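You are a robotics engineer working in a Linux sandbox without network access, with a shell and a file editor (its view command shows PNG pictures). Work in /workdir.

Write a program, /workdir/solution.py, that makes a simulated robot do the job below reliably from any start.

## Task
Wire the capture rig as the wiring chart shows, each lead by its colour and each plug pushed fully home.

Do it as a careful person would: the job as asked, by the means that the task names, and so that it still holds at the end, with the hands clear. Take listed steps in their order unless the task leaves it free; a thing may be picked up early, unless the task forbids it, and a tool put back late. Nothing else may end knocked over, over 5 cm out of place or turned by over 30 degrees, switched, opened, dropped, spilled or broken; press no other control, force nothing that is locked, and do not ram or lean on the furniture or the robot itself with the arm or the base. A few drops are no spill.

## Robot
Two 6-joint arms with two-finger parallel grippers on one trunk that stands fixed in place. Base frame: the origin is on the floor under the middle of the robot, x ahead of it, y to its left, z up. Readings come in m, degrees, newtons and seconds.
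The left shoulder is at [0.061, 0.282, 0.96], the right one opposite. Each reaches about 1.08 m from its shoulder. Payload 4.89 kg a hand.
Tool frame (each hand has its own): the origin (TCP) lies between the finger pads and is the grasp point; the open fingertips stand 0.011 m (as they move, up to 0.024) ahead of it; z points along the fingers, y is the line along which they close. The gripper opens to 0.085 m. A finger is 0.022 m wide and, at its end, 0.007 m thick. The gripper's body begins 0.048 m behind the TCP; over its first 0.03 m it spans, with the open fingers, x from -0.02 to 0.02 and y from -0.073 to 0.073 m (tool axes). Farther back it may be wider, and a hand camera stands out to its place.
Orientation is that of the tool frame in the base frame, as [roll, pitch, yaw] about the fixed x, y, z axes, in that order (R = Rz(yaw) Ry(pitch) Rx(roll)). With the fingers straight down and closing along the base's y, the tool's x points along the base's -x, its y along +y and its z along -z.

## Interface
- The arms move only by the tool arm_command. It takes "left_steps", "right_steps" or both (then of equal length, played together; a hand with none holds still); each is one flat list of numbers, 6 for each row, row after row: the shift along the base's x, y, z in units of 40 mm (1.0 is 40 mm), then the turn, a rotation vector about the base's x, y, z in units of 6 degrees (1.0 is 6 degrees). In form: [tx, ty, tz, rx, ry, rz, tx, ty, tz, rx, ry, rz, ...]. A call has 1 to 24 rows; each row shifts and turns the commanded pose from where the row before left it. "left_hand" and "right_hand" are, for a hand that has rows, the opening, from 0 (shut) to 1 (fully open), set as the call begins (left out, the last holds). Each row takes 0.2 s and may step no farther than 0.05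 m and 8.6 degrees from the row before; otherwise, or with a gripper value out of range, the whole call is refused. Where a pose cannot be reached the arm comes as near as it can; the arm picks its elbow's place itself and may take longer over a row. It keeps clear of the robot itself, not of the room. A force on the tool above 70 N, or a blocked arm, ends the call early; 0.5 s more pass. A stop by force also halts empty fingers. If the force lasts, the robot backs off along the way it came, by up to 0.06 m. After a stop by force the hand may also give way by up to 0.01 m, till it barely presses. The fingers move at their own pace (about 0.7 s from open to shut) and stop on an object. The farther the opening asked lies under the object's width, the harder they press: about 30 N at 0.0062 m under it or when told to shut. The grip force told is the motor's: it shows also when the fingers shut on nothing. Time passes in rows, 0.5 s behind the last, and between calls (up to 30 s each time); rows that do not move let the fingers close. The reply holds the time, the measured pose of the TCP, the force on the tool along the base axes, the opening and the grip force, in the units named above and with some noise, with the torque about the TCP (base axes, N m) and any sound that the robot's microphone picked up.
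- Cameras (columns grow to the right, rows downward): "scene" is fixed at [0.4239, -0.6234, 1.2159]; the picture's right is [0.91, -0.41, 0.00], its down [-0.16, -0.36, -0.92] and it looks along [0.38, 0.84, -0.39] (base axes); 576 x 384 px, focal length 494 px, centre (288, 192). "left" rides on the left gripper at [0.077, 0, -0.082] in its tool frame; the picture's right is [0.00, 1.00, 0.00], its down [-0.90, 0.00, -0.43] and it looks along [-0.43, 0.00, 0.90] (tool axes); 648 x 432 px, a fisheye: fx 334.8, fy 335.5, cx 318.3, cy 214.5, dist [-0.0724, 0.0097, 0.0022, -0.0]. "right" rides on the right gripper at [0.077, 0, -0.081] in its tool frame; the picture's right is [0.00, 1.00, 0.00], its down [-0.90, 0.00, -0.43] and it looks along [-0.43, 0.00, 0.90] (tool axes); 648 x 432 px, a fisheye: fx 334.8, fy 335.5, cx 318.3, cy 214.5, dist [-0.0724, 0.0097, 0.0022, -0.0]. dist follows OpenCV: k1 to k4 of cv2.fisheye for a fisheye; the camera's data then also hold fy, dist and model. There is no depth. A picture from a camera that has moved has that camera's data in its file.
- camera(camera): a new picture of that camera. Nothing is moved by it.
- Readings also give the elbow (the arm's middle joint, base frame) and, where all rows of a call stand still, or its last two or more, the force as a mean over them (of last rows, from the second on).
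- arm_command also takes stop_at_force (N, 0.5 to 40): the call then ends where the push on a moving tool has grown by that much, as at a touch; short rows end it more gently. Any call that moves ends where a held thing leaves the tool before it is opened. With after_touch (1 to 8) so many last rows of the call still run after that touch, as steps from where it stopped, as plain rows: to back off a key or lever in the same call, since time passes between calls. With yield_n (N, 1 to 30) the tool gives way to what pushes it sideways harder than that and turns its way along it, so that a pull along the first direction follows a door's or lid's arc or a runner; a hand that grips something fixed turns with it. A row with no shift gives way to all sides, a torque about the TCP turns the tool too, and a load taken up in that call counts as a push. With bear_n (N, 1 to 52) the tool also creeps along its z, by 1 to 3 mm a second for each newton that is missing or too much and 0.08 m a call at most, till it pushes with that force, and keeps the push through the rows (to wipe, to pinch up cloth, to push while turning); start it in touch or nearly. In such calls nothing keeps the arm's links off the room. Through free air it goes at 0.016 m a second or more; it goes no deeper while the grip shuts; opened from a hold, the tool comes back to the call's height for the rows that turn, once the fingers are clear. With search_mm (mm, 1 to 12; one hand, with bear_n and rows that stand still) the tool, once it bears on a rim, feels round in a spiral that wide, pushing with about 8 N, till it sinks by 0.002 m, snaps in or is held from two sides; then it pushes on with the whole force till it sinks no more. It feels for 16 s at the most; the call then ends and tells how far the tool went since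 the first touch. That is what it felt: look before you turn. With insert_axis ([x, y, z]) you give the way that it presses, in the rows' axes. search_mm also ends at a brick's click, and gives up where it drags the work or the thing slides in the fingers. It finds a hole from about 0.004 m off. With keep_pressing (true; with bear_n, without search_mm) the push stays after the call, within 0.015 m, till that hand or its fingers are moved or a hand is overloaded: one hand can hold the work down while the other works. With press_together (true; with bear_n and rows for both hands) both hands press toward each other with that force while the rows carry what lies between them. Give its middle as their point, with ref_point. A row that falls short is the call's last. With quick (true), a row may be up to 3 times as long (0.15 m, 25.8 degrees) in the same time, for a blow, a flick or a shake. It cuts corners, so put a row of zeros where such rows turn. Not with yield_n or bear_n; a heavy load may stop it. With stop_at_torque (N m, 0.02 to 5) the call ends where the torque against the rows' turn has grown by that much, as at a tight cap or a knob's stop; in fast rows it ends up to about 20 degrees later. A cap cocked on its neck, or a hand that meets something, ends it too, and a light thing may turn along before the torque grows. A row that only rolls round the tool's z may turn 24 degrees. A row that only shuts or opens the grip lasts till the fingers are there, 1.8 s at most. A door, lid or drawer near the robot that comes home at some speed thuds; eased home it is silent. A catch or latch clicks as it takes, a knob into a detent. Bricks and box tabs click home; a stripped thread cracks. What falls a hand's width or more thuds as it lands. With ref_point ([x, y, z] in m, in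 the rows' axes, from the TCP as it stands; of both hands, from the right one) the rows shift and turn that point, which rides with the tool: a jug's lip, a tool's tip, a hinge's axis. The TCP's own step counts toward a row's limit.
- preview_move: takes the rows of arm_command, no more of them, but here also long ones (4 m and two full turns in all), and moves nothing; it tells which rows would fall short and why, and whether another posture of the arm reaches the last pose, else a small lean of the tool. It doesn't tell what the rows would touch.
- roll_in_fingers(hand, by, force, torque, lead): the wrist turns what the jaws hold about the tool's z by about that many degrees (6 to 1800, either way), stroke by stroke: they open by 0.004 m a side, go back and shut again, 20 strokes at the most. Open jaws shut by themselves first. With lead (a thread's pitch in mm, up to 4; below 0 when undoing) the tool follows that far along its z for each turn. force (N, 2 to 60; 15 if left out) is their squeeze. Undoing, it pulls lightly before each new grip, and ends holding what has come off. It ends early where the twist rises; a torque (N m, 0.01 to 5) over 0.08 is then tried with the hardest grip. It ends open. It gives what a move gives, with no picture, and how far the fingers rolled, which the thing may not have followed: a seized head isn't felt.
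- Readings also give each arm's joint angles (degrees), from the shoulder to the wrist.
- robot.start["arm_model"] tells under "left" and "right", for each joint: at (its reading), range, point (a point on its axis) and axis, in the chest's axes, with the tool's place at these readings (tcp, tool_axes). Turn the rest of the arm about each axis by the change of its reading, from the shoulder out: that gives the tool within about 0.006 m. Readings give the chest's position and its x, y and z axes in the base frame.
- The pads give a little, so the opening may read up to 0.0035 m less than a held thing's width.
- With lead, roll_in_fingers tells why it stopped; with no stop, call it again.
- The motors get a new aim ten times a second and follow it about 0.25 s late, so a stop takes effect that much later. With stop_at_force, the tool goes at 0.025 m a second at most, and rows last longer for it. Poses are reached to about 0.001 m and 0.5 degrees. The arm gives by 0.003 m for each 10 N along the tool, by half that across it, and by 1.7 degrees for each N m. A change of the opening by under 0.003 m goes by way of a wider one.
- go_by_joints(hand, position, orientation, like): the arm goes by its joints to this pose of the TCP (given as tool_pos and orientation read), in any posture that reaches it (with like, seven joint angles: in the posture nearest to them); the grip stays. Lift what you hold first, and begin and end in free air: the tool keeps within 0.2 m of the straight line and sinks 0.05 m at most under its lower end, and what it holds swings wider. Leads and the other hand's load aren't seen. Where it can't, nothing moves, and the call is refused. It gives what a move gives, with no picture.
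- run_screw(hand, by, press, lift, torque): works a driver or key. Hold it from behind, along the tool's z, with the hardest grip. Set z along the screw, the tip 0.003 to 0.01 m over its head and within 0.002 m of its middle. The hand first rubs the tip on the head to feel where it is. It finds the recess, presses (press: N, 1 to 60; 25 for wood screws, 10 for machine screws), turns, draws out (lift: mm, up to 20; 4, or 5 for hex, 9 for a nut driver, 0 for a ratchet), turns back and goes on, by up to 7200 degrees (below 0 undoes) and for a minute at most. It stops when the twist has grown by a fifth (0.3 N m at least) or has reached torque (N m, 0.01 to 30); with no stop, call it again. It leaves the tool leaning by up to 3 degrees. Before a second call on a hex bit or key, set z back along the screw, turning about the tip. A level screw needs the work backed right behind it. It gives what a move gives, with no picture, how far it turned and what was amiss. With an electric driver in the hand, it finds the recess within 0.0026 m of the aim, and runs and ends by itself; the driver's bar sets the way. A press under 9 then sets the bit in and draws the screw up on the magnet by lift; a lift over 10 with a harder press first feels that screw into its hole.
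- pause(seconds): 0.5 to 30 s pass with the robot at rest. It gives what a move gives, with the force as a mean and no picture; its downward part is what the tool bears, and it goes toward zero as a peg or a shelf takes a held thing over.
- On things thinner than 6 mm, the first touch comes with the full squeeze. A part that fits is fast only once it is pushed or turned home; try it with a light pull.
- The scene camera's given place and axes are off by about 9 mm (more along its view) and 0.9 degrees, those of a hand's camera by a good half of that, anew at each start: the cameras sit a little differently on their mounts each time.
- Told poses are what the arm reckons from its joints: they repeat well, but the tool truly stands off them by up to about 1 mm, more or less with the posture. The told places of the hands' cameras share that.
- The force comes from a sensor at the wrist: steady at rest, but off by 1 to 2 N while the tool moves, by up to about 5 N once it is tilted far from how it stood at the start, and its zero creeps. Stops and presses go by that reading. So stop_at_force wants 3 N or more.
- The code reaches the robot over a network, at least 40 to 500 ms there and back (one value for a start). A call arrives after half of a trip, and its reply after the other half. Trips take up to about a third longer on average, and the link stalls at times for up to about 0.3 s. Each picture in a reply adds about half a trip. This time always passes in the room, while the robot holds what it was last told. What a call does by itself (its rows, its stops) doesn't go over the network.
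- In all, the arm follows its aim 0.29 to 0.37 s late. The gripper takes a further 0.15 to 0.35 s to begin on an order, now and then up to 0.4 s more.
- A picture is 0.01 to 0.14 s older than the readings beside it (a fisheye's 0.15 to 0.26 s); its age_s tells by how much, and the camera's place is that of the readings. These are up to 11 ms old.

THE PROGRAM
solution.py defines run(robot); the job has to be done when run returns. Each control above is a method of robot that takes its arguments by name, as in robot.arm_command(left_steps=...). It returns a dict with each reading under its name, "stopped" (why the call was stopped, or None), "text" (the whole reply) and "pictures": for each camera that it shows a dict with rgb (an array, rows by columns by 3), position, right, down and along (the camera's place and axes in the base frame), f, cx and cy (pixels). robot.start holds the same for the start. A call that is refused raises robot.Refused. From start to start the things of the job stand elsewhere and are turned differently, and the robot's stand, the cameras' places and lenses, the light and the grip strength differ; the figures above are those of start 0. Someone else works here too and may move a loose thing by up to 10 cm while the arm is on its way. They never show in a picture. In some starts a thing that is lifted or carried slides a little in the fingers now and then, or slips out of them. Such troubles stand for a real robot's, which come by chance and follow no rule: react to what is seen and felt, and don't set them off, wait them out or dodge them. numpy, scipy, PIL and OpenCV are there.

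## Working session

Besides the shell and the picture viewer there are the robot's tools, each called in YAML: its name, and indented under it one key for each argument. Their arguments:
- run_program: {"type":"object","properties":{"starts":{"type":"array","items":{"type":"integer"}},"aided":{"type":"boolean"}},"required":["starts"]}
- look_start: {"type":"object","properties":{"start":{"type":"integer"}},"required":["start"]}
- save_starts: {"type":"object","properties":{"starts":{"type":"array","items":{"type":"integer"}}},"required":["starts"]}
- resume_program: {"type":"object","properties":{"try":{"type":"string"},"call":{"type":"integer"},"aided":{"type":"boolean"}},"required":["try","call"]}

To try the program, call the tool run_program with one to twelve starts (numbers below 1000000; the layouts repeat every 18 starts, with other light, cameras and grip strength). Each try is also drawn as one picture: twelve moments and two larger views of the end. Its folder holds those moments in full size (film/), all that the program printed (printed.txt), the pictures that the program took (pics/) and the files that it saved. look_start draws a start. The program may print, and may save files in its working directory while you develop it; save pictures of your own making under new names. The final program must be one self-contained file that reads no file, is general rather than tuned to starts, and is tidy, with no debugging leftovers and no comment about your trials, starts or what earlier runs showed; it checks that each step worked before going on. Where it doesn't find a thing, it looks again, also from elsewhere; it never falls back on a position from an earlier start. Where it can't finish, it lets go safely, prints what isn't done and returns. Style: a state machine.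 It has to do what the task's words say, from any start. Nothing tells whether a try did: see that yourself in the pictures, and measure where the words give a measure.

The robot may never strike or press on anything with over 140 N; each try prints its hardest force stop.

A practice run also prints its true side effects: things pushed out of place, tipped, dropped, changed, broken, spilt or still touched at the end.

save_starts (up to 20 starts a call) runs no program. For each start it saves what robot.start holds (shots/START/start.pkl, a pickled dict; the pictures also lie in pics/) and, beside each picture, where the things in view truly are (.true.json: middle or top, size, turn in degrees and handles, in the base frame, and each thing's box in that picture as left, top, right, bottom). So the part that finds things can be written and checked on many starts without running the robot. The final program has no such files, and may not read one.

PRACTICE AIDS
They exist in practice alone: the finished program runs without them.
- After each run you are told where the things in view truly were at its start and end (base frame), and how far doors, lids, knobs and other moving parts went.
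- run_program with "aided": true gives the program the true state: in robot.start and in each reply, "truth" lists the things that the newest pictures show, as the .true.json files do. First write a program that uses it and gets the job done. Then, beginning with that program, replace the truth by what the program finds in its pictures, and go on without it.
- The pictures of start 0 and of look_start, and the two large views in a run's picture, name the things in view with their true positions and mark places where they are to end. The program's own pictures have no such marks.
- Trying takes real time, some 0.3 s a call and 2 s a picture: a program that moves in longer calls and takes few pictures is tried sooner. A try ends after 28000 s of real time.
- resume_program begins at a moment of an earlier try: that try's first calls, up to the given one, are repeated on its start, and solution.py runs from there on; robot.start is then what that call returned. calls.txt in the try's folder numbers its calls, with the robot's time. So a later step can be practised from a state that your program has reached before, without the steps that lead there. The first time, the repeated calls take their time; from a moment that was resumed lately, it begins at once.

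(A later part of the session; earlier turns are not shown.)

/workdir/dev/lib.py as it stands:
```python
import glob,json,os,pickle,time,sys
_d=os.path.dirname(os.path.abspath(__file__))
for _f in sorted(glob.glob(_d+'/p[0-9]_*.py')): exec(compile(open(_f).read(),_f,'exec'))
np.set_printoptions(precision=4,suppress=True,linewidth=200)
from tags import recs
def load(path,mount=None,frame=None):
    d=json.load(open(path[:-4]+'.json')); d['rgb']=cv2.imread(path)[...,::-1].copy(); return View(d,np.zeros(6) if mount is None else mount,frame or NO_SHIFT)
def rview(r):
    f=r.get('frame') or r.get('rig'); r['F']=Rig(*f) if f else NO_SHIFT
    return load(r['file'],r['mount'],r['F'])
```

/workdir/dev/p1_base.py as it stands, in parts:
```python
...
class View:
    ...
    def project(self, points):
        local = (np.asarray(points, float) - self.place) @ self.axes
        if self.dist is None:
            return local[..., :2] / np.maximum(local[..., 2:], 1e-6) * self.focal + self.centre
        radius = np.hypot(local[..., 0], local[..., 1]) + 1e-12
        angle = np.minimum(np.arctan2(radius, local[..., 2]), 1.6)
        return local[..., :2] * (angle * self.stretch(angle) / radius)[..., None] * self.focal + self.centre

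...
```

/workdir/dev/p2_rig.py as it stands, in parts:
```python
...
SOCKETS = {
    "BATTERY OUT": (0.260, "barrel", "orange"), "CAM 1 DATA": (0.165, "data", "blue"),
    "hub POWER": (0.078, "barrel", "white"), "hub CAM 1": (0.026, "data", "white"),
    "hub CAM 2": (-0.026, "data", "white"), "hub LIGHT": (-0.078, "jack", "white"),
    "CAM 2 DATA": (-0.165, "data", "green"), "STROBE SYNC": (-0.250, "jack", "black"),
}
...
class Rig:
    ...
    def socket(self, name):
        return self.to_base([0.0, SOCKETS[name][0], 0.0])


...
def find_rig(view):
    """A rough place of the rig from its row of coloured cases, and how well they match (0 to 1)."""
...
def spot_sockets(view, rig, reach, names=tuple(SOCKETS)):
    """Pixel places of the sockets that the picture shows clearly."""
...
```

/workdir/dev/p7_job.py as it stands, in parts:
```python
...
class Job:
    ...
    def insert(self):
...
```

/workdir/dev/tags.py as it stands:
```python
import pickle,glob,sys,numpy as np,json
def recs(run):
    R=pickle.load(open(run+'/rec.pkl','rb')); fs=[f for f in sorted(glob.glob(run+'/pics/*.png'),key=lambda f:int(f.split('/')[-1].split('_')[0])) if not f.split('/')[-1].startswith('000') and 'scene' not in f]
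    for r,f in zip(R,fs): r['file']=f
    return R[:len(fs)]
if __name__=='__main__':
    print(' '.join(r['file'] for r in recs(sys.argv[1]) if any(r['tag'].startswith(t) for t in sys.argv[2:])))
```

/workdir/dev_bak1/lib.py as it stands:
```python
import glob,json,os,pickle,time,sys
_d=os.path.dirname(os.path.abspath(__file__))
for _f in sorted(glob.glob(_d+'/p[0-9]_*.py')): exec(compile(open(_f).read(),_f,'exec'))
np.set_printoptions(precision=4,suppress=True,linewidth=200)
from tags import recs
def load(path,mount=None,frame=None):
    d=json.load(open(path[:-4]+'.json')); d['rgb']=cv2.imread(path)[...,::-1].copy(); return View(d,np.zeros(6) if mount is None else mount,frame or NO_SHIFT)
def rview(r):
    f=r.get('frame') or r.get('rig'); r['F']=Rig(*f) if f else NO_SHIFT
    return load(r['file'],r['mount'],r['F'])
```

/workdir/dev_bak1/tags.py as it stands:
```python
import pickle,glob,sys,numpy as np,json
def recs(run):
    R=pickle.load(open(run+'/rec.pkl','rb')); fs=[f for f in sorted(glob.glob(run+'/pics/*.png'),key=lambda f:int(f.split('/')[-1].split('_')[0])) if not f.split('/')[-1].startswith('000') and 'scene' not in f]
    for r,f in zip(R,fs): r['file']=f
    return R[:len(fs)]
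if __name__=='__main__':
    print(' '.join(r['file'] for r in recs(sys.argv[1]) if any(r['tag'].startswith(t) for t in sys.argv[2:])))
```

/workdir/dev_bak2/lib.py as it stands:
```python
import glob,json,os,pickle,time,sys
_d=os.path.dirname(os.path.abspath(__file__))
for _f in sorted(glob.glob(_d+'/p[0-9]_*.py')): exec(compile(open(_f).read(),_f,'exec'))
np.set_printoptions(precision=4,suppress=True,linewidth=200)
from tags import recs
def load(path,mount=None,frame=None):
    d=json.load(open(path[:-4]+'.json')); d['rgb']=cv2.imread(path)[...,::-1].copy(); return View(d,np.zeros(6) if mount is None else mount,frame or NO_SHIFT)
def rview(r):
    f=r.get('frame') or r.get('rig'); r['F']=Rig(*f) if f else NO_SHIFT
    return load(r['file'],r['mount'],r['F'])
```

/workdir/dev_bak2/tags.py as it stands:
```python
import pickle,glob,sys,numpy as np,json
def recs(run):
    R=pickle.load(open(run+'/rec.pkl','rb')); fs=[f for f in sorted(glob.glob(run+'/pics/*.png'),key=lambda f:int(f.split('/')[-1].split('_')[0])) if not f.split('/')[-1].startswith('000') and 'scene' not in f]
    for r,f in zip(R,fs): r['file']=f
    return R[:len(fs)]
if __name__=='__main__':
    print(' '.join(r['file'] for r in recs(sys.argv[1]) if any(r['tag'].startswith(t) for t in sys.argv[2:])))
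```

View /workdir/v/a.png

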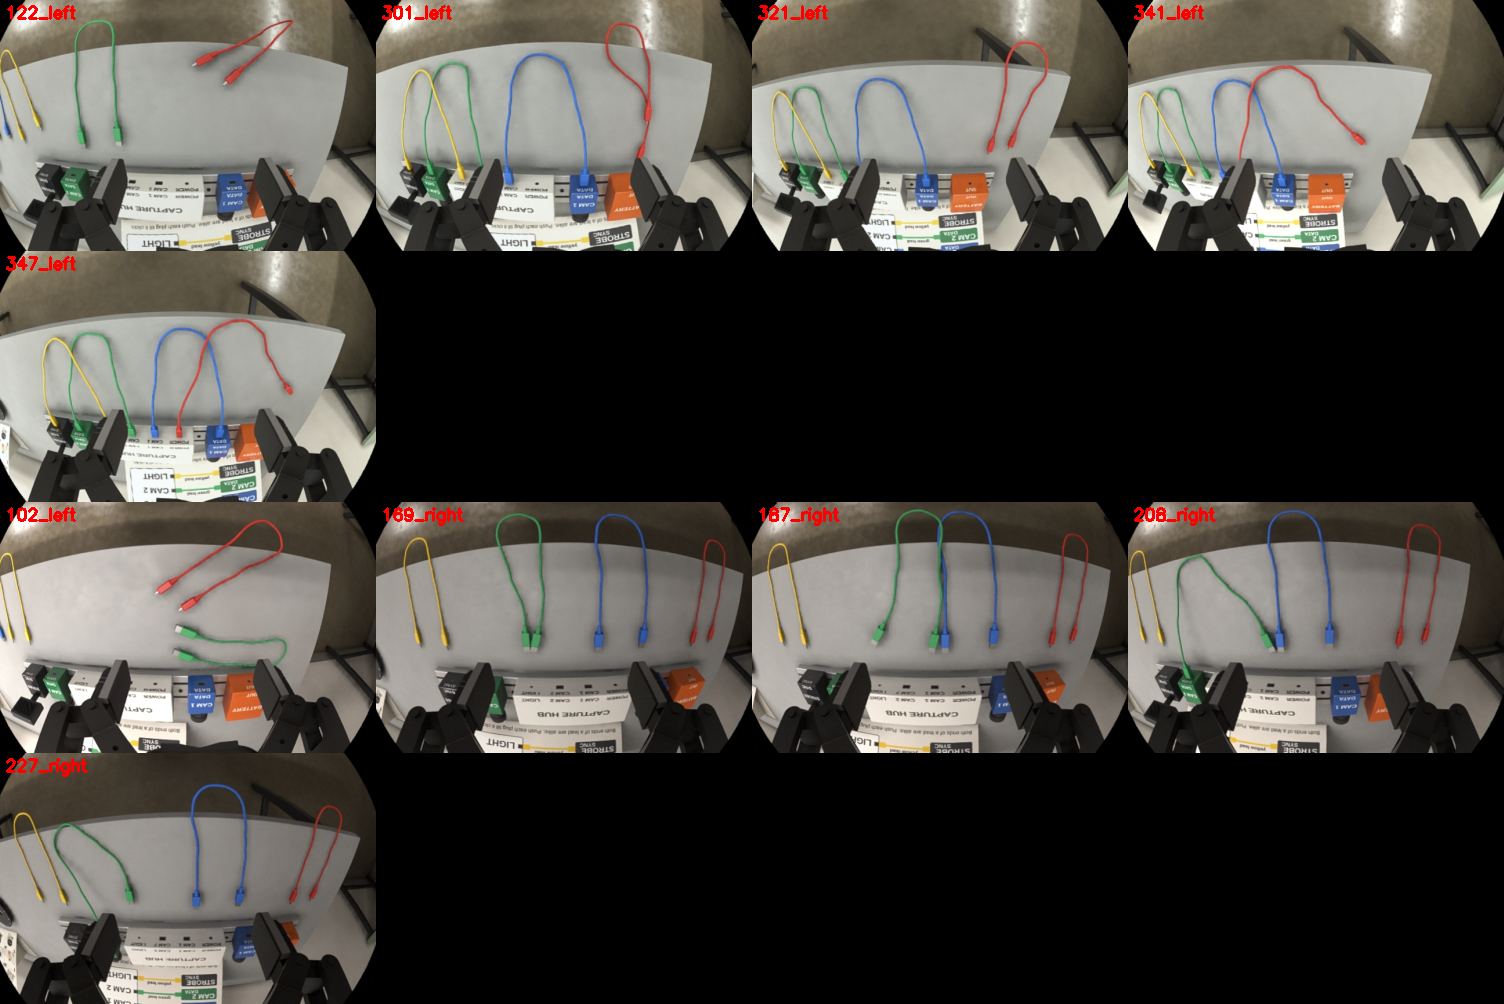

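```bash
cd /workdir && python3 - <<'EOF'
import sys; sys.path.insert(0,'dev')
from lib import *
tiles=[]
for run,hand in (('017_start1018','right'),('015_start85','right'),('013_start25','right'),('015_start83','left'),('013_start49','left'),('017_start500018','left')):
    R=recs('runs/'+run); S=[r for r in R if r['tag'].startswith('survey') and r['hand']==hand]
    r0=[r for r in R if r['tag'].startswith('scan') and r['hand']==hand][0]
    v=load(S[0]['file']); rig,score=find_rig(v); sp=spot_sockets(v,rig,0.02)
    print(run,hand,rig.origin,rig.yaw,score,'true',r0['frame'],r0['mount'])
    im=cv2.imread(S[0]['file'])
    for n in SOCKETS: cv2.circle(im,tuple(np.round(v.project(rig.socket(n))).astype(int).tolist()),3,(255,0,255),1)
    for u in sp.values(): cv2.circle(im,tuple(np.round(u).astype(int).tolist()),6,(0,255,255),1)
    tiles.append(im[::-1,::-1][60:330])
cv2.imwrite('v/a.png',np.vstack([np.hstack(tiles[i:i+2]) for i in (0,2,4)]))
EOF
```

```text
017_start1018 right [0.854 0.042 0.79 ] 0.0 0.6853187084197998 true (array([0.8623, 0.0646, 0.7895]), -0.04523213007861139) [-0.0038 -0.0002 -0.0117 -0.0148  0.0056  0.0044]
015_start85 right [ 0.858 -0.082  0.79 ] 1.0 0.6563926935195923 true (array([ 0.8628, -0.0841,  0.7897]), 0.1476636897116374) [-0.0008  0.0052 -0.0174  0.0003  0.0033  0.0066]
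013_start25 right [0.802 0.038 0.79 ] 0.0 0.6941758990287781 true (array([0.8121, 0.0653, 0.7894]), -0.015719013400850818) [ 0.0009  0.0057 -0.0069 -0.0054  0.0046  0.0056]
015_start83 left [ 0.838 -0.036  0.79 ] 1.0 0.9472444653511047 true (array([ 0.8124, -0.0354,  0.7908]), 0.08565907883595193) [-0.0022 -0.0117 -0.0048  0.0085  0.0038  0.0065]
013_start49 left [ 0.87  -0.094  0.79 ] 0.0 0.9483423233032227 true (array([ 0.8619, -0.0863,  0.7905]), -0.03801020320298754) [ 0.0039 -0.0064  0.0061 -0.0053  0.0044 -0.0023]
017_start500018 left [0.8   0.032 0.79 ] 0.0 0.7589399814605713 true (array([0.8123, 0.0147, 0.7898]), -0.031940412865575585) [-0.0037  0.0071  0.0002 -0.0049 -0.0024 -0.0014]
```

View /workdir/v/a.png

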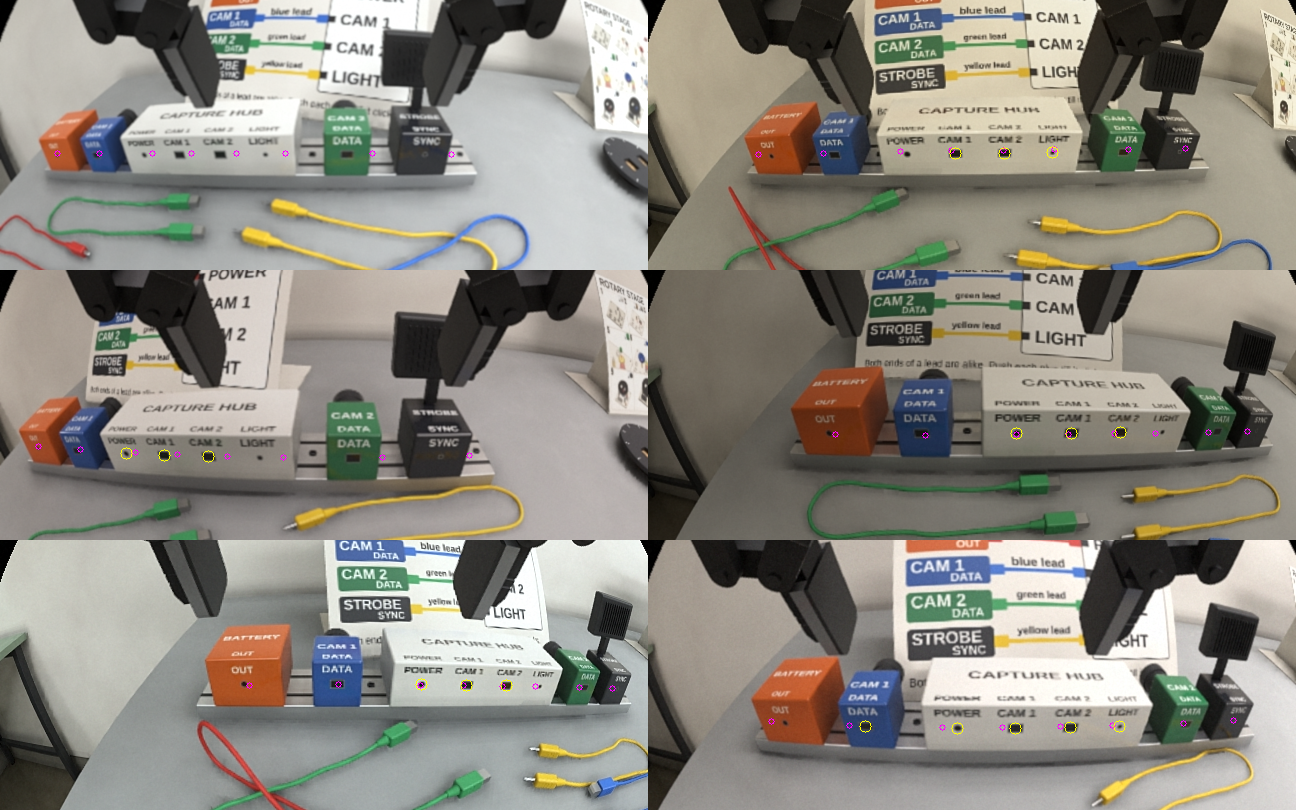

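```bash
cd /workdir && wc -l dev/p*.py && cat dev/p1_base.py dev/p2_rig.py
```

```text
  125 dev/p1_base.py
  163 dev/p2_rig.py
  131 dev/p3_leads.py
  161 dev/p4_plugs.py
  126 dev/p5_arm.py
  292 dev/p6_grasps.py
  441 dev/p7_job.py
 1439 total
"""Wire the capture rig: four leads, eight plugs, as the wiring chart shows.

Each hand first calibrates its camera on the sockets of the rig. The leads are then sorted: each
is lifted by its middle and laid down in a lane of its own, with its plugs toward the rig. Plug by
plug, a hand then takes the plug, pushes it into its socket till it clicks, and looks whether it
is fully home. At the end all sockets are looked at once more.
"""
import heapq
from collections import Counter
from dataclasses import dataclass
from enum import Enum, auto

import cv2
import numpy as np
from scipy import ndimage
from scipy.optimize import approx_fprime, least_squares
from scipy.spatial import cKDTree
from scipy.spatial.transform import Rotation

MM = 0.001
UP = np.array([0.0, 0.0, 1.0])
HANDS = ("left", "right")


def turn(axis, degrees):
    return Rotation.from_euler(axis, degrees, degrees=True).as_matrix()


def heading(yaw):
    return np.array([np.cos(np.radians(yaw)), np.sin(np.radians(yaw)), 0.0])


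def yaw_of(vector):
    return float(np.degrees(np.arctan2(vector[1], vector[0])))


def wrap(degrees):
    return (degrees + 180.0) % 360.0 - 180.0


def unit(vector):
    return vector / np.maximum(np.linalg.norm(vector, axis=-1, keepdims=True), 1e-12)


def frame_axes(yaw, rise, roll):
    """Axes whose x points toward yaw and rises by rise, rolled about that x."""
    return Rotation.from_euler("ZYX", [yaw, -rise, roll], degrees=True).as_matrix()


def frame_angles(axes):
    return Rotation.from_matrix(axes).as_euler("ZYX", degrees=True) * [1, -1, 1]


def sample(image, uv, border=0.0):
    """Bilinear values of an image at pixel places of any shape."""
    flat = np.asarray(uv, np.float32).reshape(-1, 2)
    padded = np.vstack([flat, np.zeros((-len(flat) % 256, 2), np.float32)]).reshape(-1, 256, 2)
    out = cv2.remap(image, padded, None, cv2.INTER_LINEAR, borderValue=(border,) * 4)
    return out.reshape((-1,) + image.shape[2:])[:len(flat)].reshape(uv.shape[:-1] + image.shape[2:])


# ---------------------------------------------------------------------------------------------
# Pictures
# ---------------------------------------------------------------------------------------------

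class View:
    """A picture with its camera, placed in frame. mount corrects the told place and axes."""

    def __init__(self, data, mount, frame):
        self.rgb = np.asarray(data["rgb"])
        self.told_place = frame.to_local(data["position"])
        left, _, right = np.linalg.svd(np.array([data["right"], data["down"], data["along"]], float).T)
        self.told_axes = frame.axes.T @ left @ right
        self.focal = np.array([data["f"], data.get("fy", data["f"])], float)
        self.centre = np.array([data["cx"], data["cy"]], float)
        self.dist = np.array(data["dist"], float) if data.get("model") == "fisheye" else None
        self.size = np.array(self.rgb.shape[1::-1])
        self.cache = {}
        self.set_mount(mount)

    def set_mount(self, mount):
        self.place = self.told_place + self.told_axes @ mount[:3]
        self.axes = self.told_axes @ Rotation.from_rotvec(mount[3:]).as_matrix()

    def stretch(self, angle):
        square, k = angle * angle, self.dist
        return 1 + square * (k[0] + square * (k[1] + square * (k[2] + square * k[3])))

    def project(self, points):
        local = (np.asarray(points, float) - self.place) @ self.axes
        if self.dist is None:
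            return local[..., :2] / np.maximum(local[..., 2:], 1e-6) * self.focal + self.centre
        radius = np.hypot(local[..., 0], local[..., 1]) + 1e-12
        angle = np.minimum(np.arctan2(radius, local[..., 2]), 1.6)
        return local[..., :2] * (angle * self.stretch(angle) / radius)[..., None] * self.focal + self.centre

    def rays(self, uv):
        flat = (np.asarray(uv, float) - self.centre) / self.focal
        if self.dist is None:
            return unit(np.concatenate([flat, np.ones_like(flat[..., :1])], -1)) @ self.axes.T
        radius = np.linalg.norm(flat, axis=-1, keepdims=True) + 1e-12
        angle = radius
        for _ in range(8):
            angle = radius / self.stretch(angle)
        return np.concatenate([flat / radius * np.sin(angle), np.cos(angle)], -1) @ self.axes.T

    def at_height(self, uv, z):
        rays = self.rays(uv)
        return self.place + rays * ((z - self.place[2]) / np.minimum(rays[..., 2], -1e-3))[..., None]

    def shows(self, uv, margin=4):
        inside = np.all((uv > margin) & (uv < self.size - 1 - margin), -1)
        return inside & (np.linalg.norm((uv - self.centre) / self.focal, axis=-1) < 0.97)

    def balanced(self):
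        """The picture with its colour cast taken out, scaled so that the usual grey is 1."""
        if "balanced" not in self.cache:
            image = cv2.GaussianBlur(self.rgb.astype(np.float32), (0, 0), 0.6)
            pixels = image[::4, ::4].reshape(-1, 3)
            high, low = pixels.max(1), pixels.min(1)
            grey = pixels[(high - low < 0.3 * high) & (high > 70) & (high < 245)]
            grey = grey if len(grey) > 50 else pixels
            grey = grey[grey.sum(1) >= np.percentile(grey.sum(1), 35)]
            self.cache["balanced"] = image / np.maximum(np.median(grey, 0), 1).astype(np.float32)
        return self.cache["balanced"]


# ---------------------------------------------------------------------------------------------
# The rig
# ---------------------------------------------------------------------------------------------

# Sockets: place along the rail from the hub's middle (to the left), shape, colour of the case.
SOCKETS = {
    "BATTERY OUT": (0.260, "barrel", "orange"), "CAM 1 DATA": (0.165, "data", "blue"),
    "hub POWER": (0.078, "barrel", "white"), "hub CAM 1": (0.026, "data", "white"),
    "hub CAM 2": (-0.026, "data", "white"), "hub LIGHT": (-0.078, "jack", "white"),
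    "CAM 2 DATA": (-0.165, "data", "green"), "STROBE SYNC": (-0.250, "jack", "black"),
}
HUB_SOCKETS = [name for name in SOCKETS if name.startswith("hub")]
SOCKET_SIZE = {"barrel": (0.0066, 0.0066), "jack": (0.0048, 0.0048), "data": (0.0130, 0.0096)}
SOCKET_HEIGHT = 0.050
NOMINAL_TABLE = 0.740
# Cases: colour, middle along the rail, half width, depth, top over the sockets' line.
CASES = (("orange", 0.260, 0.040, 0.090, 0.030), ("blue", 0.165, 0.024, 0.055, 0.027),
         ("white", 0.0, 0.110, 0.080, 0.025), ("green", -0.165, 0.024, 0.055, 0.027),
         ("black", -0.250, 0.029, 0.058, 0.026))
RAIL_TOP, RAIL_HALF_LENGTH = -0.028, 0.320
PATCH_STEP = 0.25 * MM


class Rig:
    """The rig's frame: origin amid the hub's sockets, x into the fronts, y along the rail."""

    def __init__(self, origin, yaw):
        self.origin, self.yaw, self.axes = np.array(origin, float), float(yaw), turn("z", yaw)

    def to_base(self, local):
        return self.origin + np.asarray(local, float) @ self.axes.T

    def to_local(self, points):
        return (np.asarray(points, float) - self.origin) @ self.axes

    def socket(self, name):
        return self.to_base([0.0, SOCKETS[name][0], 0.0])


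NO_SHIFT = Rig([0.0, 0.0, 0.0], 0.0)


def case_maps(view):
    """For each case colour, how much each pixel looks like it (0 to 1)."""
    r, g, b = np.moveaxis(view.balanced(), -1, 0)
    high = np.maximum(np.maximum(r, g), b) + 0.05
    tint = (high - 0.05 - np.minimum(np.minimum(r, g), b)) / high
    plain = np.clip(1.5 - tint / 0.2, 0, 1)
    return {"orange": np.clip((r - np.maximum(g, b)) / high / 0.25 - 0.5, 0, 1),
            "blue": np.clip((b - np.maximum(r, g)) / high / 0.15 - 0.5, 0, 1),
            "green": np.clip((g - np.maximum(r, b)) / high / 0.12 - 0.5, 0, 1),
            "white": plain * np.clip(high / 0.3 - 1.5, 0, 1),
            "black": np.clip(2.5 - high / 0.25, 0, 1)}


def find_rig(view):
    """A rough place of the rig from its row of coloured cases, and how well they match (0 to 1)."""
    maps = {name: cv2.GaussianBlur(image, (0, 0), 1.5) for name, image in case_maps(view).items()}
    probes = []
    for colour, middle, half, depth, top in CASES:
        across = middle + np.linspace(-half + 0.005, half - 0.005, 4)
        inside = [[0.0, y, z] for y in across for z in (-0.022, -0.010, top - 0.018)]
        inside += [[x, y, top] for y in across[[0, 3]] for x in (0.008, depth - 0.008)]
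        outside = [[0.0, y, RAIL_TOP - 0.007] for y in across]
        probes.append((colour, np.array(inside), np.array(outside)))

    def match(places, yaw):
        total = 0.0
        for colour, inside, outside in probes:
            def mean(points):
                uv = view.project(places[:, None] + points @ turn("z", yaw).T)
                return sample(maps[colour], uv).mean(1)
            total = total + mean(inside) - (0.0 if colour == "white" else 0.6 * mean(outside))
        return total / len(probes)

    best, centre, yaw = 0.0, np.array([0.86, 0.0, NOMINAL_TABLE + SOCKET_HEIGHT]), 0.0
    for span_x, span_y, step, span_yaw, step_yaw in ((0.16, 0.26, 0.01, 16, 4), (0.012, 0.012, 0.002, 3, 1)):
        grid = np.mgrid[-span_x:span_x + 1e-9:step, -span_y:span_y + 1e-9:step, 0:1].reshape(3, -1).T + centre
        yaws = yaw + np.arange(-span_yaw, span_yaw + 1e-9, step_yaw)
        scores = np.array([match(grid, one) for one in yaws])
        row, column = np.unravel_index(scores.argmax(), scores.shape)
        best, centre, yaw = float(scores[row, column]), grid[column], yaws[row]
    return Rig(centre, yaw), best


def socket_pattern(name):
    """What a socket looks like in socket_match's patch: high on the socket."""
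    _, shape, case = SOCKETS[name]
    width, height = np.array(SOCKET_SIZE[shape]) + (0.0 if case == "white" else 1.2 * MM)
    half_y, half_z = (int(round((side / 2 + (0.0015 if shape == "data" else 0.003)) / PATCH_STEP))
                      for side in (width, height))
    z, y = np.mgrid[-half_z:half_z + 1, -half_y:half_y + 1] * PATCH_STEP
    if shape == "data":
        depth = np.minimum(width / 2 - np.abs(y), height / 2 - np.abs(z))
    else:
        depth = width / 2 - np.hypot(y, z)
    if case == "black":
        return np.exp(-((depth - 0.3 * MM) / (0.6 * MM)) ** 2).astype(np.float32)
    return (0.5 + 0.5 * np.tanh(depth / (0.5 * MM))).astype(np.float32)


def socket_match(view, rig, name, reach):
    """How well a socket matches at each shift (up, left) within reach of its expected place."""
    pattern, case = socket_pattern(name), SOCKETS[name][2]
    half_z, half_y = np.array(pattern.shape) // 2 + int(round(reach / PATCH_STEP))
    z, y = np.mgrid[-half_z:half_z + 1, -half_y:half_y + 1] * PATCH_STEP
    uv = view.project(rig.to_base(np.stack([0 * y, y + SOCKETS[name][0], z], -1)))
    r, g, b = np.moveaxis(sample(view.balanced(), uv), -1, 0)
    patch = {"white": -(r + g + b), "black": r + g + b, "orange": b - r, "blue": r - b, "green": r - g}[case]
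    return cv2.matchTemplate(np.ascontiguousarray(patch), pattern, cv2.TM_CCOEFF_NORMED)


def peak_shift(scores):
    """The best shift (left, up) in a map of socket_match, to a fraction of a step, and its score."""
    row, column = np.unravel_index(scores.argmax(), scores.shape)
    if not (0 < row < scores.shape[0] - 1 and 0 < column < scores.shape[1] - 1):
        return np.zeros(2), 0.0

    def fraction(before, peak, after):
        return 0.5 * (before - after) / min(before - 2 * peak + after, -1e-9)

    place = np.array([column + fraction(*scores[row, column - 1:column + 2]),
                      row + fraction(*scores[row - 1:row + 2, column])])
    return (place - np.array(scores.shape[::-1]) // 2) * PATCH_STEP, float(scores[row, column])


def spot_sockets(view, rig, reach, names=tuple(SOCKETS)):
    """Pixel places of the sockets that the picture shows clearly."""
    def clear(name):
        uv = view.project(rig.socket(name))
        return view.shows(uv, 14) and np.linalg.norm(rig.socket(name) - view.place) < 0.45

    if reach > 0.003:
        row = [np.maximum(socket_match(view, rig, name, reach), 0) for name in HUB_SOCKETS if clear(name)]
        if len(row) < 2:
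            return {}
        shift, _ = peak_shift(sum(ndimage.gaussian_filter(scores ** 2, 4) for scores in row))
        rig, reach = Rig(rig.to_base([0.0, *shift]), rig.yaw), 0.005
    found = {}
    for name in filter(clear, names):
        shift, score = peak_shift(socket_match(view, rig, name, reach))
        if score > (0.6 if SOCKETS[name][2] == "black" else 0.75):
            found[name] = view.project(rig.socket(name) + rig.axes @ [0.0, *shift])
    return found


def calibrate(views, spots, rig, mount):
    """The camera's mount and the rig's place that fit the spotted sockets best, and the misfit (px)."""
    def misfits(x):
        trial, errors = Rig(x[6:9], x[9]), []
        for view, found in zip(views, spots):
            view.set_mount(x[:6])
            if found:
                places = view.project(np.array([trial.socket(name) for name in found]))
                errors.append((places - np.array(list(found.values()))).ravel() / 0.4)
        height = (x[8] - NOMINAL_TABLE - SOCKET_HEIGHT) / 0.003
        return np.concatenate(errors + [x[:3] / 0.006, x[3:6] / 0.012, [height, (x[9] - rig.yaw) / 3]])

    fit = least_squares(misfits, np.r_[mount, rig.origin, rig.yaw], loss="soft_l1", x_scale=[MM] * 9 + [0.1])
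    errors = misfits(fit.x)[:-8] * 0.4
    return fit.x[:6], Rig(fit.x[6:9], fit.x[9]), float(np.sqrt(np.mean(np.minimum(errors ** 2, 9))))
```

```bash
cd /workdir && cat dev/p7_job.py
```

```text
# ---------------------------------------------------------------------------------------------
# The job
# ---------------------------------------------------------------------------------------------

# Where along the rail each lead is laid before it is plugged in, and where one may wait.
LANES = {"yellow": -0.30, "green": -0.09, "red": 0.30, "blue": 0.09}
SPARE_LANE, LANE_HALF_WIDTH, OVERREACH = -0.47, 0.085, 0.09
AS_FOUND = np.inf
SPRING_OUT = 1.2    # a plug lands this much farther from its lead's other socket than the hand lays it
LEAD_OF = {socket: colour for colour, sockets in CHART.items() for socket in sockets}
HOME_WITHIN = 1.2 * MM
MOST_SETBACKS, MOST_INSPECTIONS, MOST_SECONDS = 30, 4, 3600


class State(Enum):
    SURVEY = auto()
    CHOOSE = auto()
    FIND = auto()
    PLAN_CABLE = auto()
    TAKE_CABLE = auto()
    LAY = auto()
    DRAG = auto()
    PLAN_PLUG = auto()
    TAKE_PLUG = auto()
    CARRY = auto()
    INSERT = auto()
    PUT_BACK = auto()
    CHECK = auto()
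    RECOVER = auto()
    INSPECT = auto()
    FINISH = auto()
    DONE = auto()


def survey(arm):
    """Finds the rig and calibrates an arm's camera on its sockets. Tells whether that worked."""
    for outward, distance in ((0.08, 0.33), (0.0, 0.38), (0.15, 0.36), (0.04, 0.28)):
        arm.go(gaze_pose([0.85, outward * arm.side, 0.79], 0.0, 30.0, distance), gap=FULL_OPENING, rest=2)
        views = [arm.look()]
        rig, score = find_rig(views[0])
        if score < 0.45:
            continue
        spots = [spot_sockets(views[0], rig, 0.02)]
        mount, rig, _ = calibrate(views, spots, rig, np.zeros(6))
        for y, yaw, tilt in ((0.05, -35, 25), (0.05, 0, 5), (0.08, 25, 25), (0.19, 0, 30)):
            arm.go(gaze_pose(rig.to_base([-0.01, y * arm.side, 0.0]), yaw * arm.side, tilt, 0.22), rest=2)
            views.append(arm.look())
            views[-1].set_mount(mount)
            spots.append(spot_sockets(views[-1], rig, 0.02))
            mount, rig, _ = calibrate(views, spots, rig, mount)
        spots = [spot_sockets(view, rig, 0.003) for view in views]
        mount, rig, misfit = calibrate(views, spots, rig, mount)
        if misfit < 0.7 and sum(map(len, spots)) >= 16:
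            arm.mount, arm.frame = mount, rig
            return True
    return False


def middle_of(points):
    return float(np.percentile(points[:, 1], [3, 97]).mean())


def lies_under(points, others):
    """Whether a lead passes under another wherever the two cross."""
    if not len(points) or not len(others):
        return False
    distance, nearest = cKDTree(others[:, :2]).query(points[:, :2])
    over = (points[:, 2] - others[nearest, 2])[distance < 0.006]
    return len(over) > 1 and np.percentile(over, 90) < -0.002


def next_move(known, laid):
    """The lead and lane that begin the cheapest way to sort the leads, or None once they are sorted.

    A move costs more if the lead has to be drawn out from under another, or put down on one.
    """
    lanes = [SPARE_LANE, *LANES.values()]
    covers = {(one, other) for one in LANES for other in LANES if lies_under(known[other], known[one])}
    blocks = {(colour, lane) for colour in LANES for lane in lanes
              if np.sum(np.abs(known[colour][:, 1] - lane) < LANE_HALF_WIDTH) > 8}
    found_at = {colour: middle_of(points) if len(points) else LANES[colour] for colour, points in known.items()}
    queue, seen = [(0, (), tuple(laid[colour] for colour in LANES))], set()
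    while True:
        cost, moves, state = heapq.heappop(queue)
        places = dict(zip(LANES, state))
        if places == LANES:
            return moves[0] if moves else None
        if state in seen:
            continue
        seen.add(state)
        for colour, place in places.items():
            lying = [other for other in LANES if other != colour and places[other] == AS_FOUND]
            covered = place == AS_FOUND and any((other, colour) in covers for other in lying)
            start = found_at[colour] if place == AS_FOUND else place
            for lane in lanes:
                if lane not in state and (start * lane > 0 or min(abs(start), abs(lane)) <= OVERREACH):
                    price = 1 + 4 * covered + 6 * any((other, lane) in blocks for other in lying)
                    heapq.heappush(queue, (cost + price, moves + ((colour, lane),), tuple({**places, colour: lane}.values())))


class Job:
    """The state machine. Each state is the method of its name, which returns the next state."""

    def __init__(self, robot):
        readings = dict(robot.start)
        self.left, self.right = (Arm(robot, hand, readings) for hand in HANDS)
        self.arm = self.right
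        self.known = {colour: np.zeros((0, 4)) for colour in CHART}
        self.laid = {colour: AS_FOUND for colour in LANES}
        self.seated, self.due, self.inspections, self.inspected_at = set(), [], 0, None
        self.setbacks, self.refused, self.dragged, self.pushed_again = Counter(), Counter(), Counter(), Counter()
        self.missed, self.lanes_tried = ({colour: [] for colour in CHART} for _ in range(2))
        self.colour = self.lane = self.scan = self.plugs = self.hold = self.drag_to = None
        self.plug = self.socket = self.in_hand = None

    def use(self, side):
        """Makes the arm on that side the working one, with the other out of its way."""
        arm = self.left if side > 0 else self.right
        if arm is not self.arm:
            self.arm.park()
            self.arm = arm
        return arm

    def open_sockets(self, colour):
        return [socket for socket in CHART[colour] if socket not in self.seated]

    def anchor(self):
        """The socket that holds one end of the lead in work, or None."""
        return next((socket for socket in CHART[self.colour] if socket in self.seated), None)

    def take_scan(self, middle):
        """Looks at the table around middle from three places and updates what is known of the leads."""
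        arm, views = self.use(middle + 0.03 * self.arm.side), []
        for x, outward, z in SCAN_PLACES[self.setbacks[self.colour] % 2]:
            tilt = np.degrees(np.arctan2(-x, z - TABLE)) - 38.5
            pose = np.array([x, middle + outward * arm.side, z, 0.0, tilt, 0.0])
            arm.go(arm.leaning(pose[:3] - tool_axes(pose) @ CAMERA_IN_TOOL, 0.0, tilt), gap=FULL_OPENING, rest=2)
            views.append(arm.look())
        self.scan = Scan(middle, views, {colour: lead_points(views, colour) for colour in CHART})
        for colour, new in self.scan.leads.items():
            old = self.known[colour]
            self.known[colour] = np.vstack([old[np.abs(old[:, 1] - middle) > SCAN_SPAN],
                                            new[np.abs(new[:, 1] - middle) <= SCAN_SPAN]])

    def expect_at(self, lane):
        self.known[self.colour] = np.array([[x, lane + aside, TABLE, CABLE_RADIUS]
                                            for x in np.linspace(-0.3, -0.1, 11) for aside in (-0.055, 0.055)])

    def free_lane(self, near, span, legs):
        """The lane within span of near where legs (offsets from it) keep farthest from other leads."""
        others = np.vstack([points for colour, points in self.known.items() if colour != self.colour])
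        taken = np.r_[others[(others[:, 0] > -0.18) & (others[:, 0] < -0.04), 1], TABLE_LEFT + 0.02, BENCH_RIGHT,
                      [SOCKETS[socket][0] for socket in self.seated], self.lanes_tried[self.colour][-3:]]
        lanes = near + np.linspace(-span, span, 33)
        clearance = np.abs(np.add.outer(lanes, legs)[..., None] - taken).min((1, 2))
        return float(lanes[np.argmax(np.minimum(clearance, 0.06) - 0.1 * np.abs(lanes - near))])

    def setback(self, what, place=None):
        print(f"{self.colour} lead: {what}")
        self.setbacks[self.colour] += 1
        if place is not None:
            self.missed[self.colour].append(place)
        return State.RECOVER

    def hopeless(self, colour):
        """Whether a lead's plugs have failed too often as it lies."""
        return len(self.missed[colour]) >= 3 or self.refused[colour] >= 2

    def holds(self, width):
        return width - 0.0028 < self.arm.gap < width + 0.002

    def let_go(self):
        """Lets go of whatever is in the fingers and takes the hand clear."""
        if self.arm.gap < RELEASE_GAP - 0.004:
            self.arm.set_gap(RELEASE_GAP)
        self.arm.rise()

    # -- States ---------------------------------------------------------------------------------

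    def survey(self):
        for side in (1, -1):
            if not survey(self.use(side)):
                print("The rig's sockets could not be made out.")
                return State.FINISH
            self.take_scan(0.2 * side)
        return State.CHOOSE

    def choose(self):
        to_do = [colour for colour in CHART if self.open_sockets(colour) and self.setbacks[colour] < MOST_SETBACKS]
        if not to_do or self.arm.readings["clock"] > MOST_SECONDS:
            return State.INSPECT
        move = next_move(self.known, self.laid)
        if move and self.setbacks[move[0]] >= 5:
            self.laid, move = dict(LANES), None
        self.colour, self.lane = move or (min(to_do, key=lambda colour: self.setbacks[colour] // 6), None)
        return State.FIND

    def find(self):
        known = self.known[self.colour]
        for middle in ([middle_of(known)] if len(known) else []) + [0.0, 0.3, -0.35]:
            for _ in range(2):
                self.take_scan(float(np.clip(middle, -0.45, 0.38)))
                points = self.scan.leads[self.colour]
                if len(points) < 60:
                    break
                middle = middle_of(points)
                if abs(middle - self.scan.middle) < 0.11:
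                    plugs = self.scan.plugs(self.colour)
                    self.plugs = [plug for plug in plugs if not any(at_socket(plug, socket) for socket in SOCKETS)]
                    self.due = [socket for socket in self.open_sockets(self.colour)
                                if any(at_socket(plug, socket) for plug in plugs)]
                    return State.CHECK if self.due else State.PLAN_PLUG if self.lane is None else State.PLAN_CABLE
        self.setbacks[self.colour] += 3
        return self.setback("not found")

    def plan_cable(self):
        colour, anchor, side = self.colour, self.anchor(), (-1) ** self.dragged[self.colour]
        path, lengths = cable_path(self.scan.leads[colour][:, :3], colour, self.plugs, anchor)
        if anchor:
            where = Where.CROSSWISE if self.refused[colour] >= 2 else Where.BY_PLUG
        elif self.laid == LANES and self.dragged[colour] < 2 and way_to_plugs(path, lengths)[0] > 0.07:
            where = Where.ON_LEG
            if np.diff(np.interp([0.15, CABLE_LENGTH - 0.15], lengths, path[:, 1]))[0] * side > 0:
                path, lengths = path[::-1], CABLE_LENGTH - lengths[::-1]
        else:
            where = Where.MIDDLE
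        place = path[np.argmin(np.abs(lengths - where.value))]
        far_out = abs(self.lane) > OVERREACH and place[1] * np.sign(self.lane) > -0.16
        arm = self.use(self.lane if far_out else place[1])
        self.lane = arm.side * max(arm.side * self.lane, -OVERREACH)
        self.hold = cable_hold(arm, self.scan, colour, path, lengths, where, self.missed[colour])
        if self.hold is None:
            self.dragged[colour] += 1
            return self.setback("no place to take its cable")
        x, y = self.hold.pose[:2]
        if where is Where.ON_LEG:
            self.drag_to = (min(x, -0.14), y + 0.08 * side, 0.10)
        elif anchor and self.scan.covers(path[lengths < self.hold.long]):
            self.drag_to = (x - 0.11, y, TABLE + 0.04)
        else:
            self.drag_to = (-0.12, y + np.copysign(0.10, self.lane - y), 0.025)
        return State.TAKE_CABLE

    def take_cable(self):
        arm, hold = self.arm, self.hold
        arm.go(shifted(hold.pose, UP * 0.11), shifted(hold.pose, UP * HOVER), gap=CABLE_GAP, rest=2)
        shift = cable_shift(arm.look(), self.colour, hold)
        if shift is None:
            return self.setback("its cable is no longer where it was")
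        pose = shifted(hold.pose, shift)
        if arm.go(shifted(pose, UP * 0.025), pose, step=0.0025, stop_at_force=GENTLE):
            if arm.pose[2] > pose[2] + 0.005:
                return self.setback("the fingers met something over its cable", pose)
            arm.go(shifted(arm.pose, UP * 1.2 * MM))
        arm.set_gap(0.0)
        if not self.holds(2 * CABLE_RADIUS):
            return self.setback("the fingers missed its cable", pose)
        return State.LAY if hold.liftable else State.DRAG

    def lay(self):
        arm, hold = self.arm, self.hold
        guard = {"stop_at_force": SNAGGED} if self.seated else {}
        top = hold.long + (0.07 if self.anchor() else 0.10)
        over_lane, arc = np.array([HANG_X, self.lane, top]) - hold.offset, laying_path(arm, hold, self.lane)
        stopped = (arm.go(*lifting_path(arm, hold, arm.pose, top), step=0.02, rest=3, **guard)
                   or arm.go(arm.leaning(over_lane, hold.lay_yaw), step=0.015, turn_step=5, rest=4, **guard)
                   or arm.go(*arc[:-1], step=0.012, **guard))
        self.expect_at(arm.pose[1] + hold.offset[1])
        lost = stopped or not self.holds(2 * CABLE_RADIUS)
        if self.laid != LANES:
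            self.laid[self.colour] = AS_FOUND if lost else self.lane
        if lost:
            return self.setback("its cable was held up or slipped out of the fingers", hold.pose)
        arm.go(arc[-1], step=0.005, stop_at_force=GENTLE)
        self.missed[self.colour], self.refused[self.colour] = [], 0
        self.dragged[self.colour] = 0
        return State.RECOVER

    def drag(self):
        self.arm.go(*dragging_path(self.arm, self.hold, self.drag_to, self.anchor()), step=0.005, stop_at_force=SNAGGED)
        self.dragged[self.colour] += 1
        return self.setback("it lay awkwardly and was drawn aside")

    def plan_plug(self):
        colour, sockets, anchor = self.colour, self.open_sockets(self.colour), self.anchor()
        if anchor and len(self.plugs) == 2 and self.setbacks[colour] % 2 == 0:
            self.due.append(anchor)
            return self.setback("both of its plugs seem to lie loose")
        arm = self.use(LANES[colour])
        choice = next_plug(arm, self.scan, colour, self.plugs, sockets, self.missed[colour])
        if choice and (anchor or lie_apart(self.plugs) or self.setbacks[colour] > 5) and not self.hopeless(colour):
            self.plug, self.socket = choice
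            return State.TAKE_PLUG
        self.setback("no plug lies ready to be taken; laying it anew")
        if anchor:
            root = SOCKETS[anchor][0]
            near = root + np.copysign(0.09, SOCKETS[sockets[0]][0] - root)
            self.lanes_tried[colour].append(self.free_lane(near, 0.18, (0.0,)))
            self.lane = root + (self.lanes_tried[colour][-1] - root) / SPRING_OUT
        else:
            self.lane = self.free_lane(LANES[colour], 0.05, (-0.05, 0.05))
        return State.PLAN_CABLE

    def take_plug(self):
        arm, shape = self.arm, SHAPES[self.colour]
        pose = plug_grip(arm, self.plug)
        arm.go(shifted(pose, UP * 0.11), shifted(pose, UP * HOVER), gap=shape.width + PLUG_SLACK, rest=2)
        if not at_socket(self.plug, self.socket):
            plug, share = fit_plug([arm.look()], self.colour, self.plug, np.array([0.003, 0.003, 0.0001, 6, 0.3, 1]))
            pose = plug_grip(arm, plug)
            if share < 0.5 or pose is None:
                return self.setback("its plug is no longer where it was", self.plug)
            self.plug = plug
        if arm.go(shifted(pose, UP * 0.025), pose, step=0.003, stop_at_force=GENTLE):
            if arm.pose[2] > pose[2] + 0.004:
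                return self.setback("the fingers met something over its plug", self.plug)
            arm.go(shifted(arm.pose, UP * MM))
        arm.set_gap(0.0)
        if not self.holds(shape.width):
            return self.setback("the fingers missed its plug", self.plug)
        self.in_hand = PlugInHand.taken(self.colour, self.plug, arm.pose)
        return State.INSERT if at_socket(self.plug, self.socket) else State.CARRY

    def carry(self):
        arm, at = self.arm, lambda depth: self.in_hand.pose_at(self.socket, depth)
        lifted = arm.pose
        lifted[0], lifted[2] = min(lifted[0], -0.08), CARRY_Z
        stopped = arm.go(lifted, shifted(at(-0.045), UP * 0.035), at(-0.025), at(-0.010),
                         step=0.012, turn_step=5, stop_at_force=SNAGGED)
        if not self.holds(SHAPES[self.colour].width):
            return self.setback("its plug slipped out of the fingers")
        if stopped:
            self.setback("its plug was held up on the way", self.plug)
            return State.PUT_BACK
        arm.settle(at(-0.010))
        return State.INSERT

    def insert(self):
        arm, shape = self.arm, SHAPES[self.colour]

        def push(force):
            ahead = shape.tip + 0.004 + force * 0.5 * MM - self.in_hand.depth(arm.pose)
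            arm.go(shifted(arm.pose, [max(ahead, 0.004), 0.0, 0.0]), step=0.002, stop_at_force=force)

        arm.heard = ""
        push(GENTLE)
        if self.in_hand.depth(arm.pose) < 0.004:
            push(PROBING)
        if self.in_hand.depth(arm.pose) < 0.004:
            arm.play([STILL] * 3, bear_n=FIRM, search_mm=5, insert_axis=arm.frame.axes[:, 0].tolist(),
                     ref_point=(arm.frame.axes @ tool_axes(arm.pose) @ self.in_hand.tip).tolist())
        for force in (FIRM, HARD):
            if "snap" not in arm.heard and self.in_hand.depth(arm.pose) > 0.003:
                push(force)
        if not self.holds(shape.width):
            return self.setback("its plug slipped out of the fingers")
        if "snap" in arm.heard:
            self.seated.add(self.socket)
        elif self.in_hand.depth(arm.pose) < shape.tip - 0.003 or self.pushed_again[self.socket] >= 2:
            self.refused[self.colour] += 1
            self.setback(f"its plug would not go into {self.socket}")
            return State.PUT_BACK
        self.let_go()
        self.due.insert(0, self.socket)
        return State.CHECK

    def put_back(self):
        arm, plug, self.pushed_again[self.socket] = self.arm, self.plug, 0
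        if at_socket(plug, self.socket):
            plug = np.array([-0.09, plug[1], TABLE + SHAPES[self.colour].lying, 0.0, 0.0, 0.0])
        down, back = plug_grip(arm, plug), arm.pose
        back[0] = min(back[0], -0.075)
        arm.go(back, step=0.005, stop_at_force=FIRM)
        arm.go(np.r_[back[:2], CARRY_Z, back[3:]], np.r_[down[:2], CARRY_Z, down[3:]], step=0.012, stop_at_force=SNAGGED)
        arm.go(np.r_[arm.pose[:2], down[2], arm.pose[3:]], step=0.004, stop_at_force=GENTLE)
        return State.RECOVER

    def check(self):
        """Looks whether the plug in the next socket due is fully home. One that never clicked needs two views."""
        self.socket = self.due.pop(0)
        self.colour, seat = LEAD_OF[self.socket], seated_pose(self.socket)
        arm, gaps, needed = self.use(seat[1]), [], 1 if self.socket in self.seated else 2
        for yaw in (0.0, -25.0, 25.0):
            arm.go(gaze_pose(along_plug(seat, -0.025), yaw * arm.side, 6.0, 0.21), rest=2)
            gaps += [gap for gap in [standing_out(arm.look(), self.colour, self.socket)] if gap is not None]
            if len(gaps) >= needed and max(gaps) < HOME_WITHIN / 2:
                break
        if len(gaps) >= needed and np.median(gaps) < HOME_WITHIN:
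            self.seated.add(self.socket)
            self.missed[self.colour], self.refused[self.colour] = [], 0
            return State.CHECK if self.due else State.CHOOSE
        self.seated.discard(self.socket)
        self.setback(f"no plug is fully home in {self.socket}")
        if gaps and self.setbacks[self.colour] < MOST_SETBACKS:
            self.plug = shifted(seat, [-np.median(gaps), 0.0, 0.0])
            self.pushed_again[self.socket] += 1
            return State.TAKE_PLUG
        return State.RECOVER

    def recover(self):
        self.let_go()
        return State.CHECK if self.due else State.CHOOSE

    def inspect(self):
        """Has all sockets looked at, till a whole round finds nothing to mend."""
        mended = sum(self.setbacks.values())
        if not self.seated or self.inspections == MOST_INSPECTIONS or mended == self.inspected_at:
            return State.FINISH
        self.inspections, self.inspected_at = self.inspections + 1, mended
        self.due = [socket for socket in SOCKETS if socket in self.seated][::int(self.arm.side)]
        return State.CHECK

    def finish(self):
        for socket, colour in LEAD_OF.items():
            if socket not in self.seated:
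                print(f"Not done: the {colour} lead is not plugged into {socket}.")
        if len(self.seated) == len(SOCKETS):
            print("All eight plugs are home.")
        self.let_go()
        self.arm.park()
        return State.DONE

    def after_error(self, state, error):
        """Where to go on when a state ends in a refused call or in a picture that makes no sense."""
        print(f"{state.name} broke off: {error}")
        if state is State.FINISH:
            return State.DONE
        if state in (State.SURVEY, State.CHOOSE, State.RECOVER):
            return State.FINISH
        return self.setback("trying again")


def run(robot):
    job, state = Job(robot), State.SURVEY
    while state is not State.DONE:
        try:
            state = getattr(job, state.name.lower())()
        except (robot.Refused, ValueError, IndexError, TypeError) as error:
            state = job.after_error(state, error)
```

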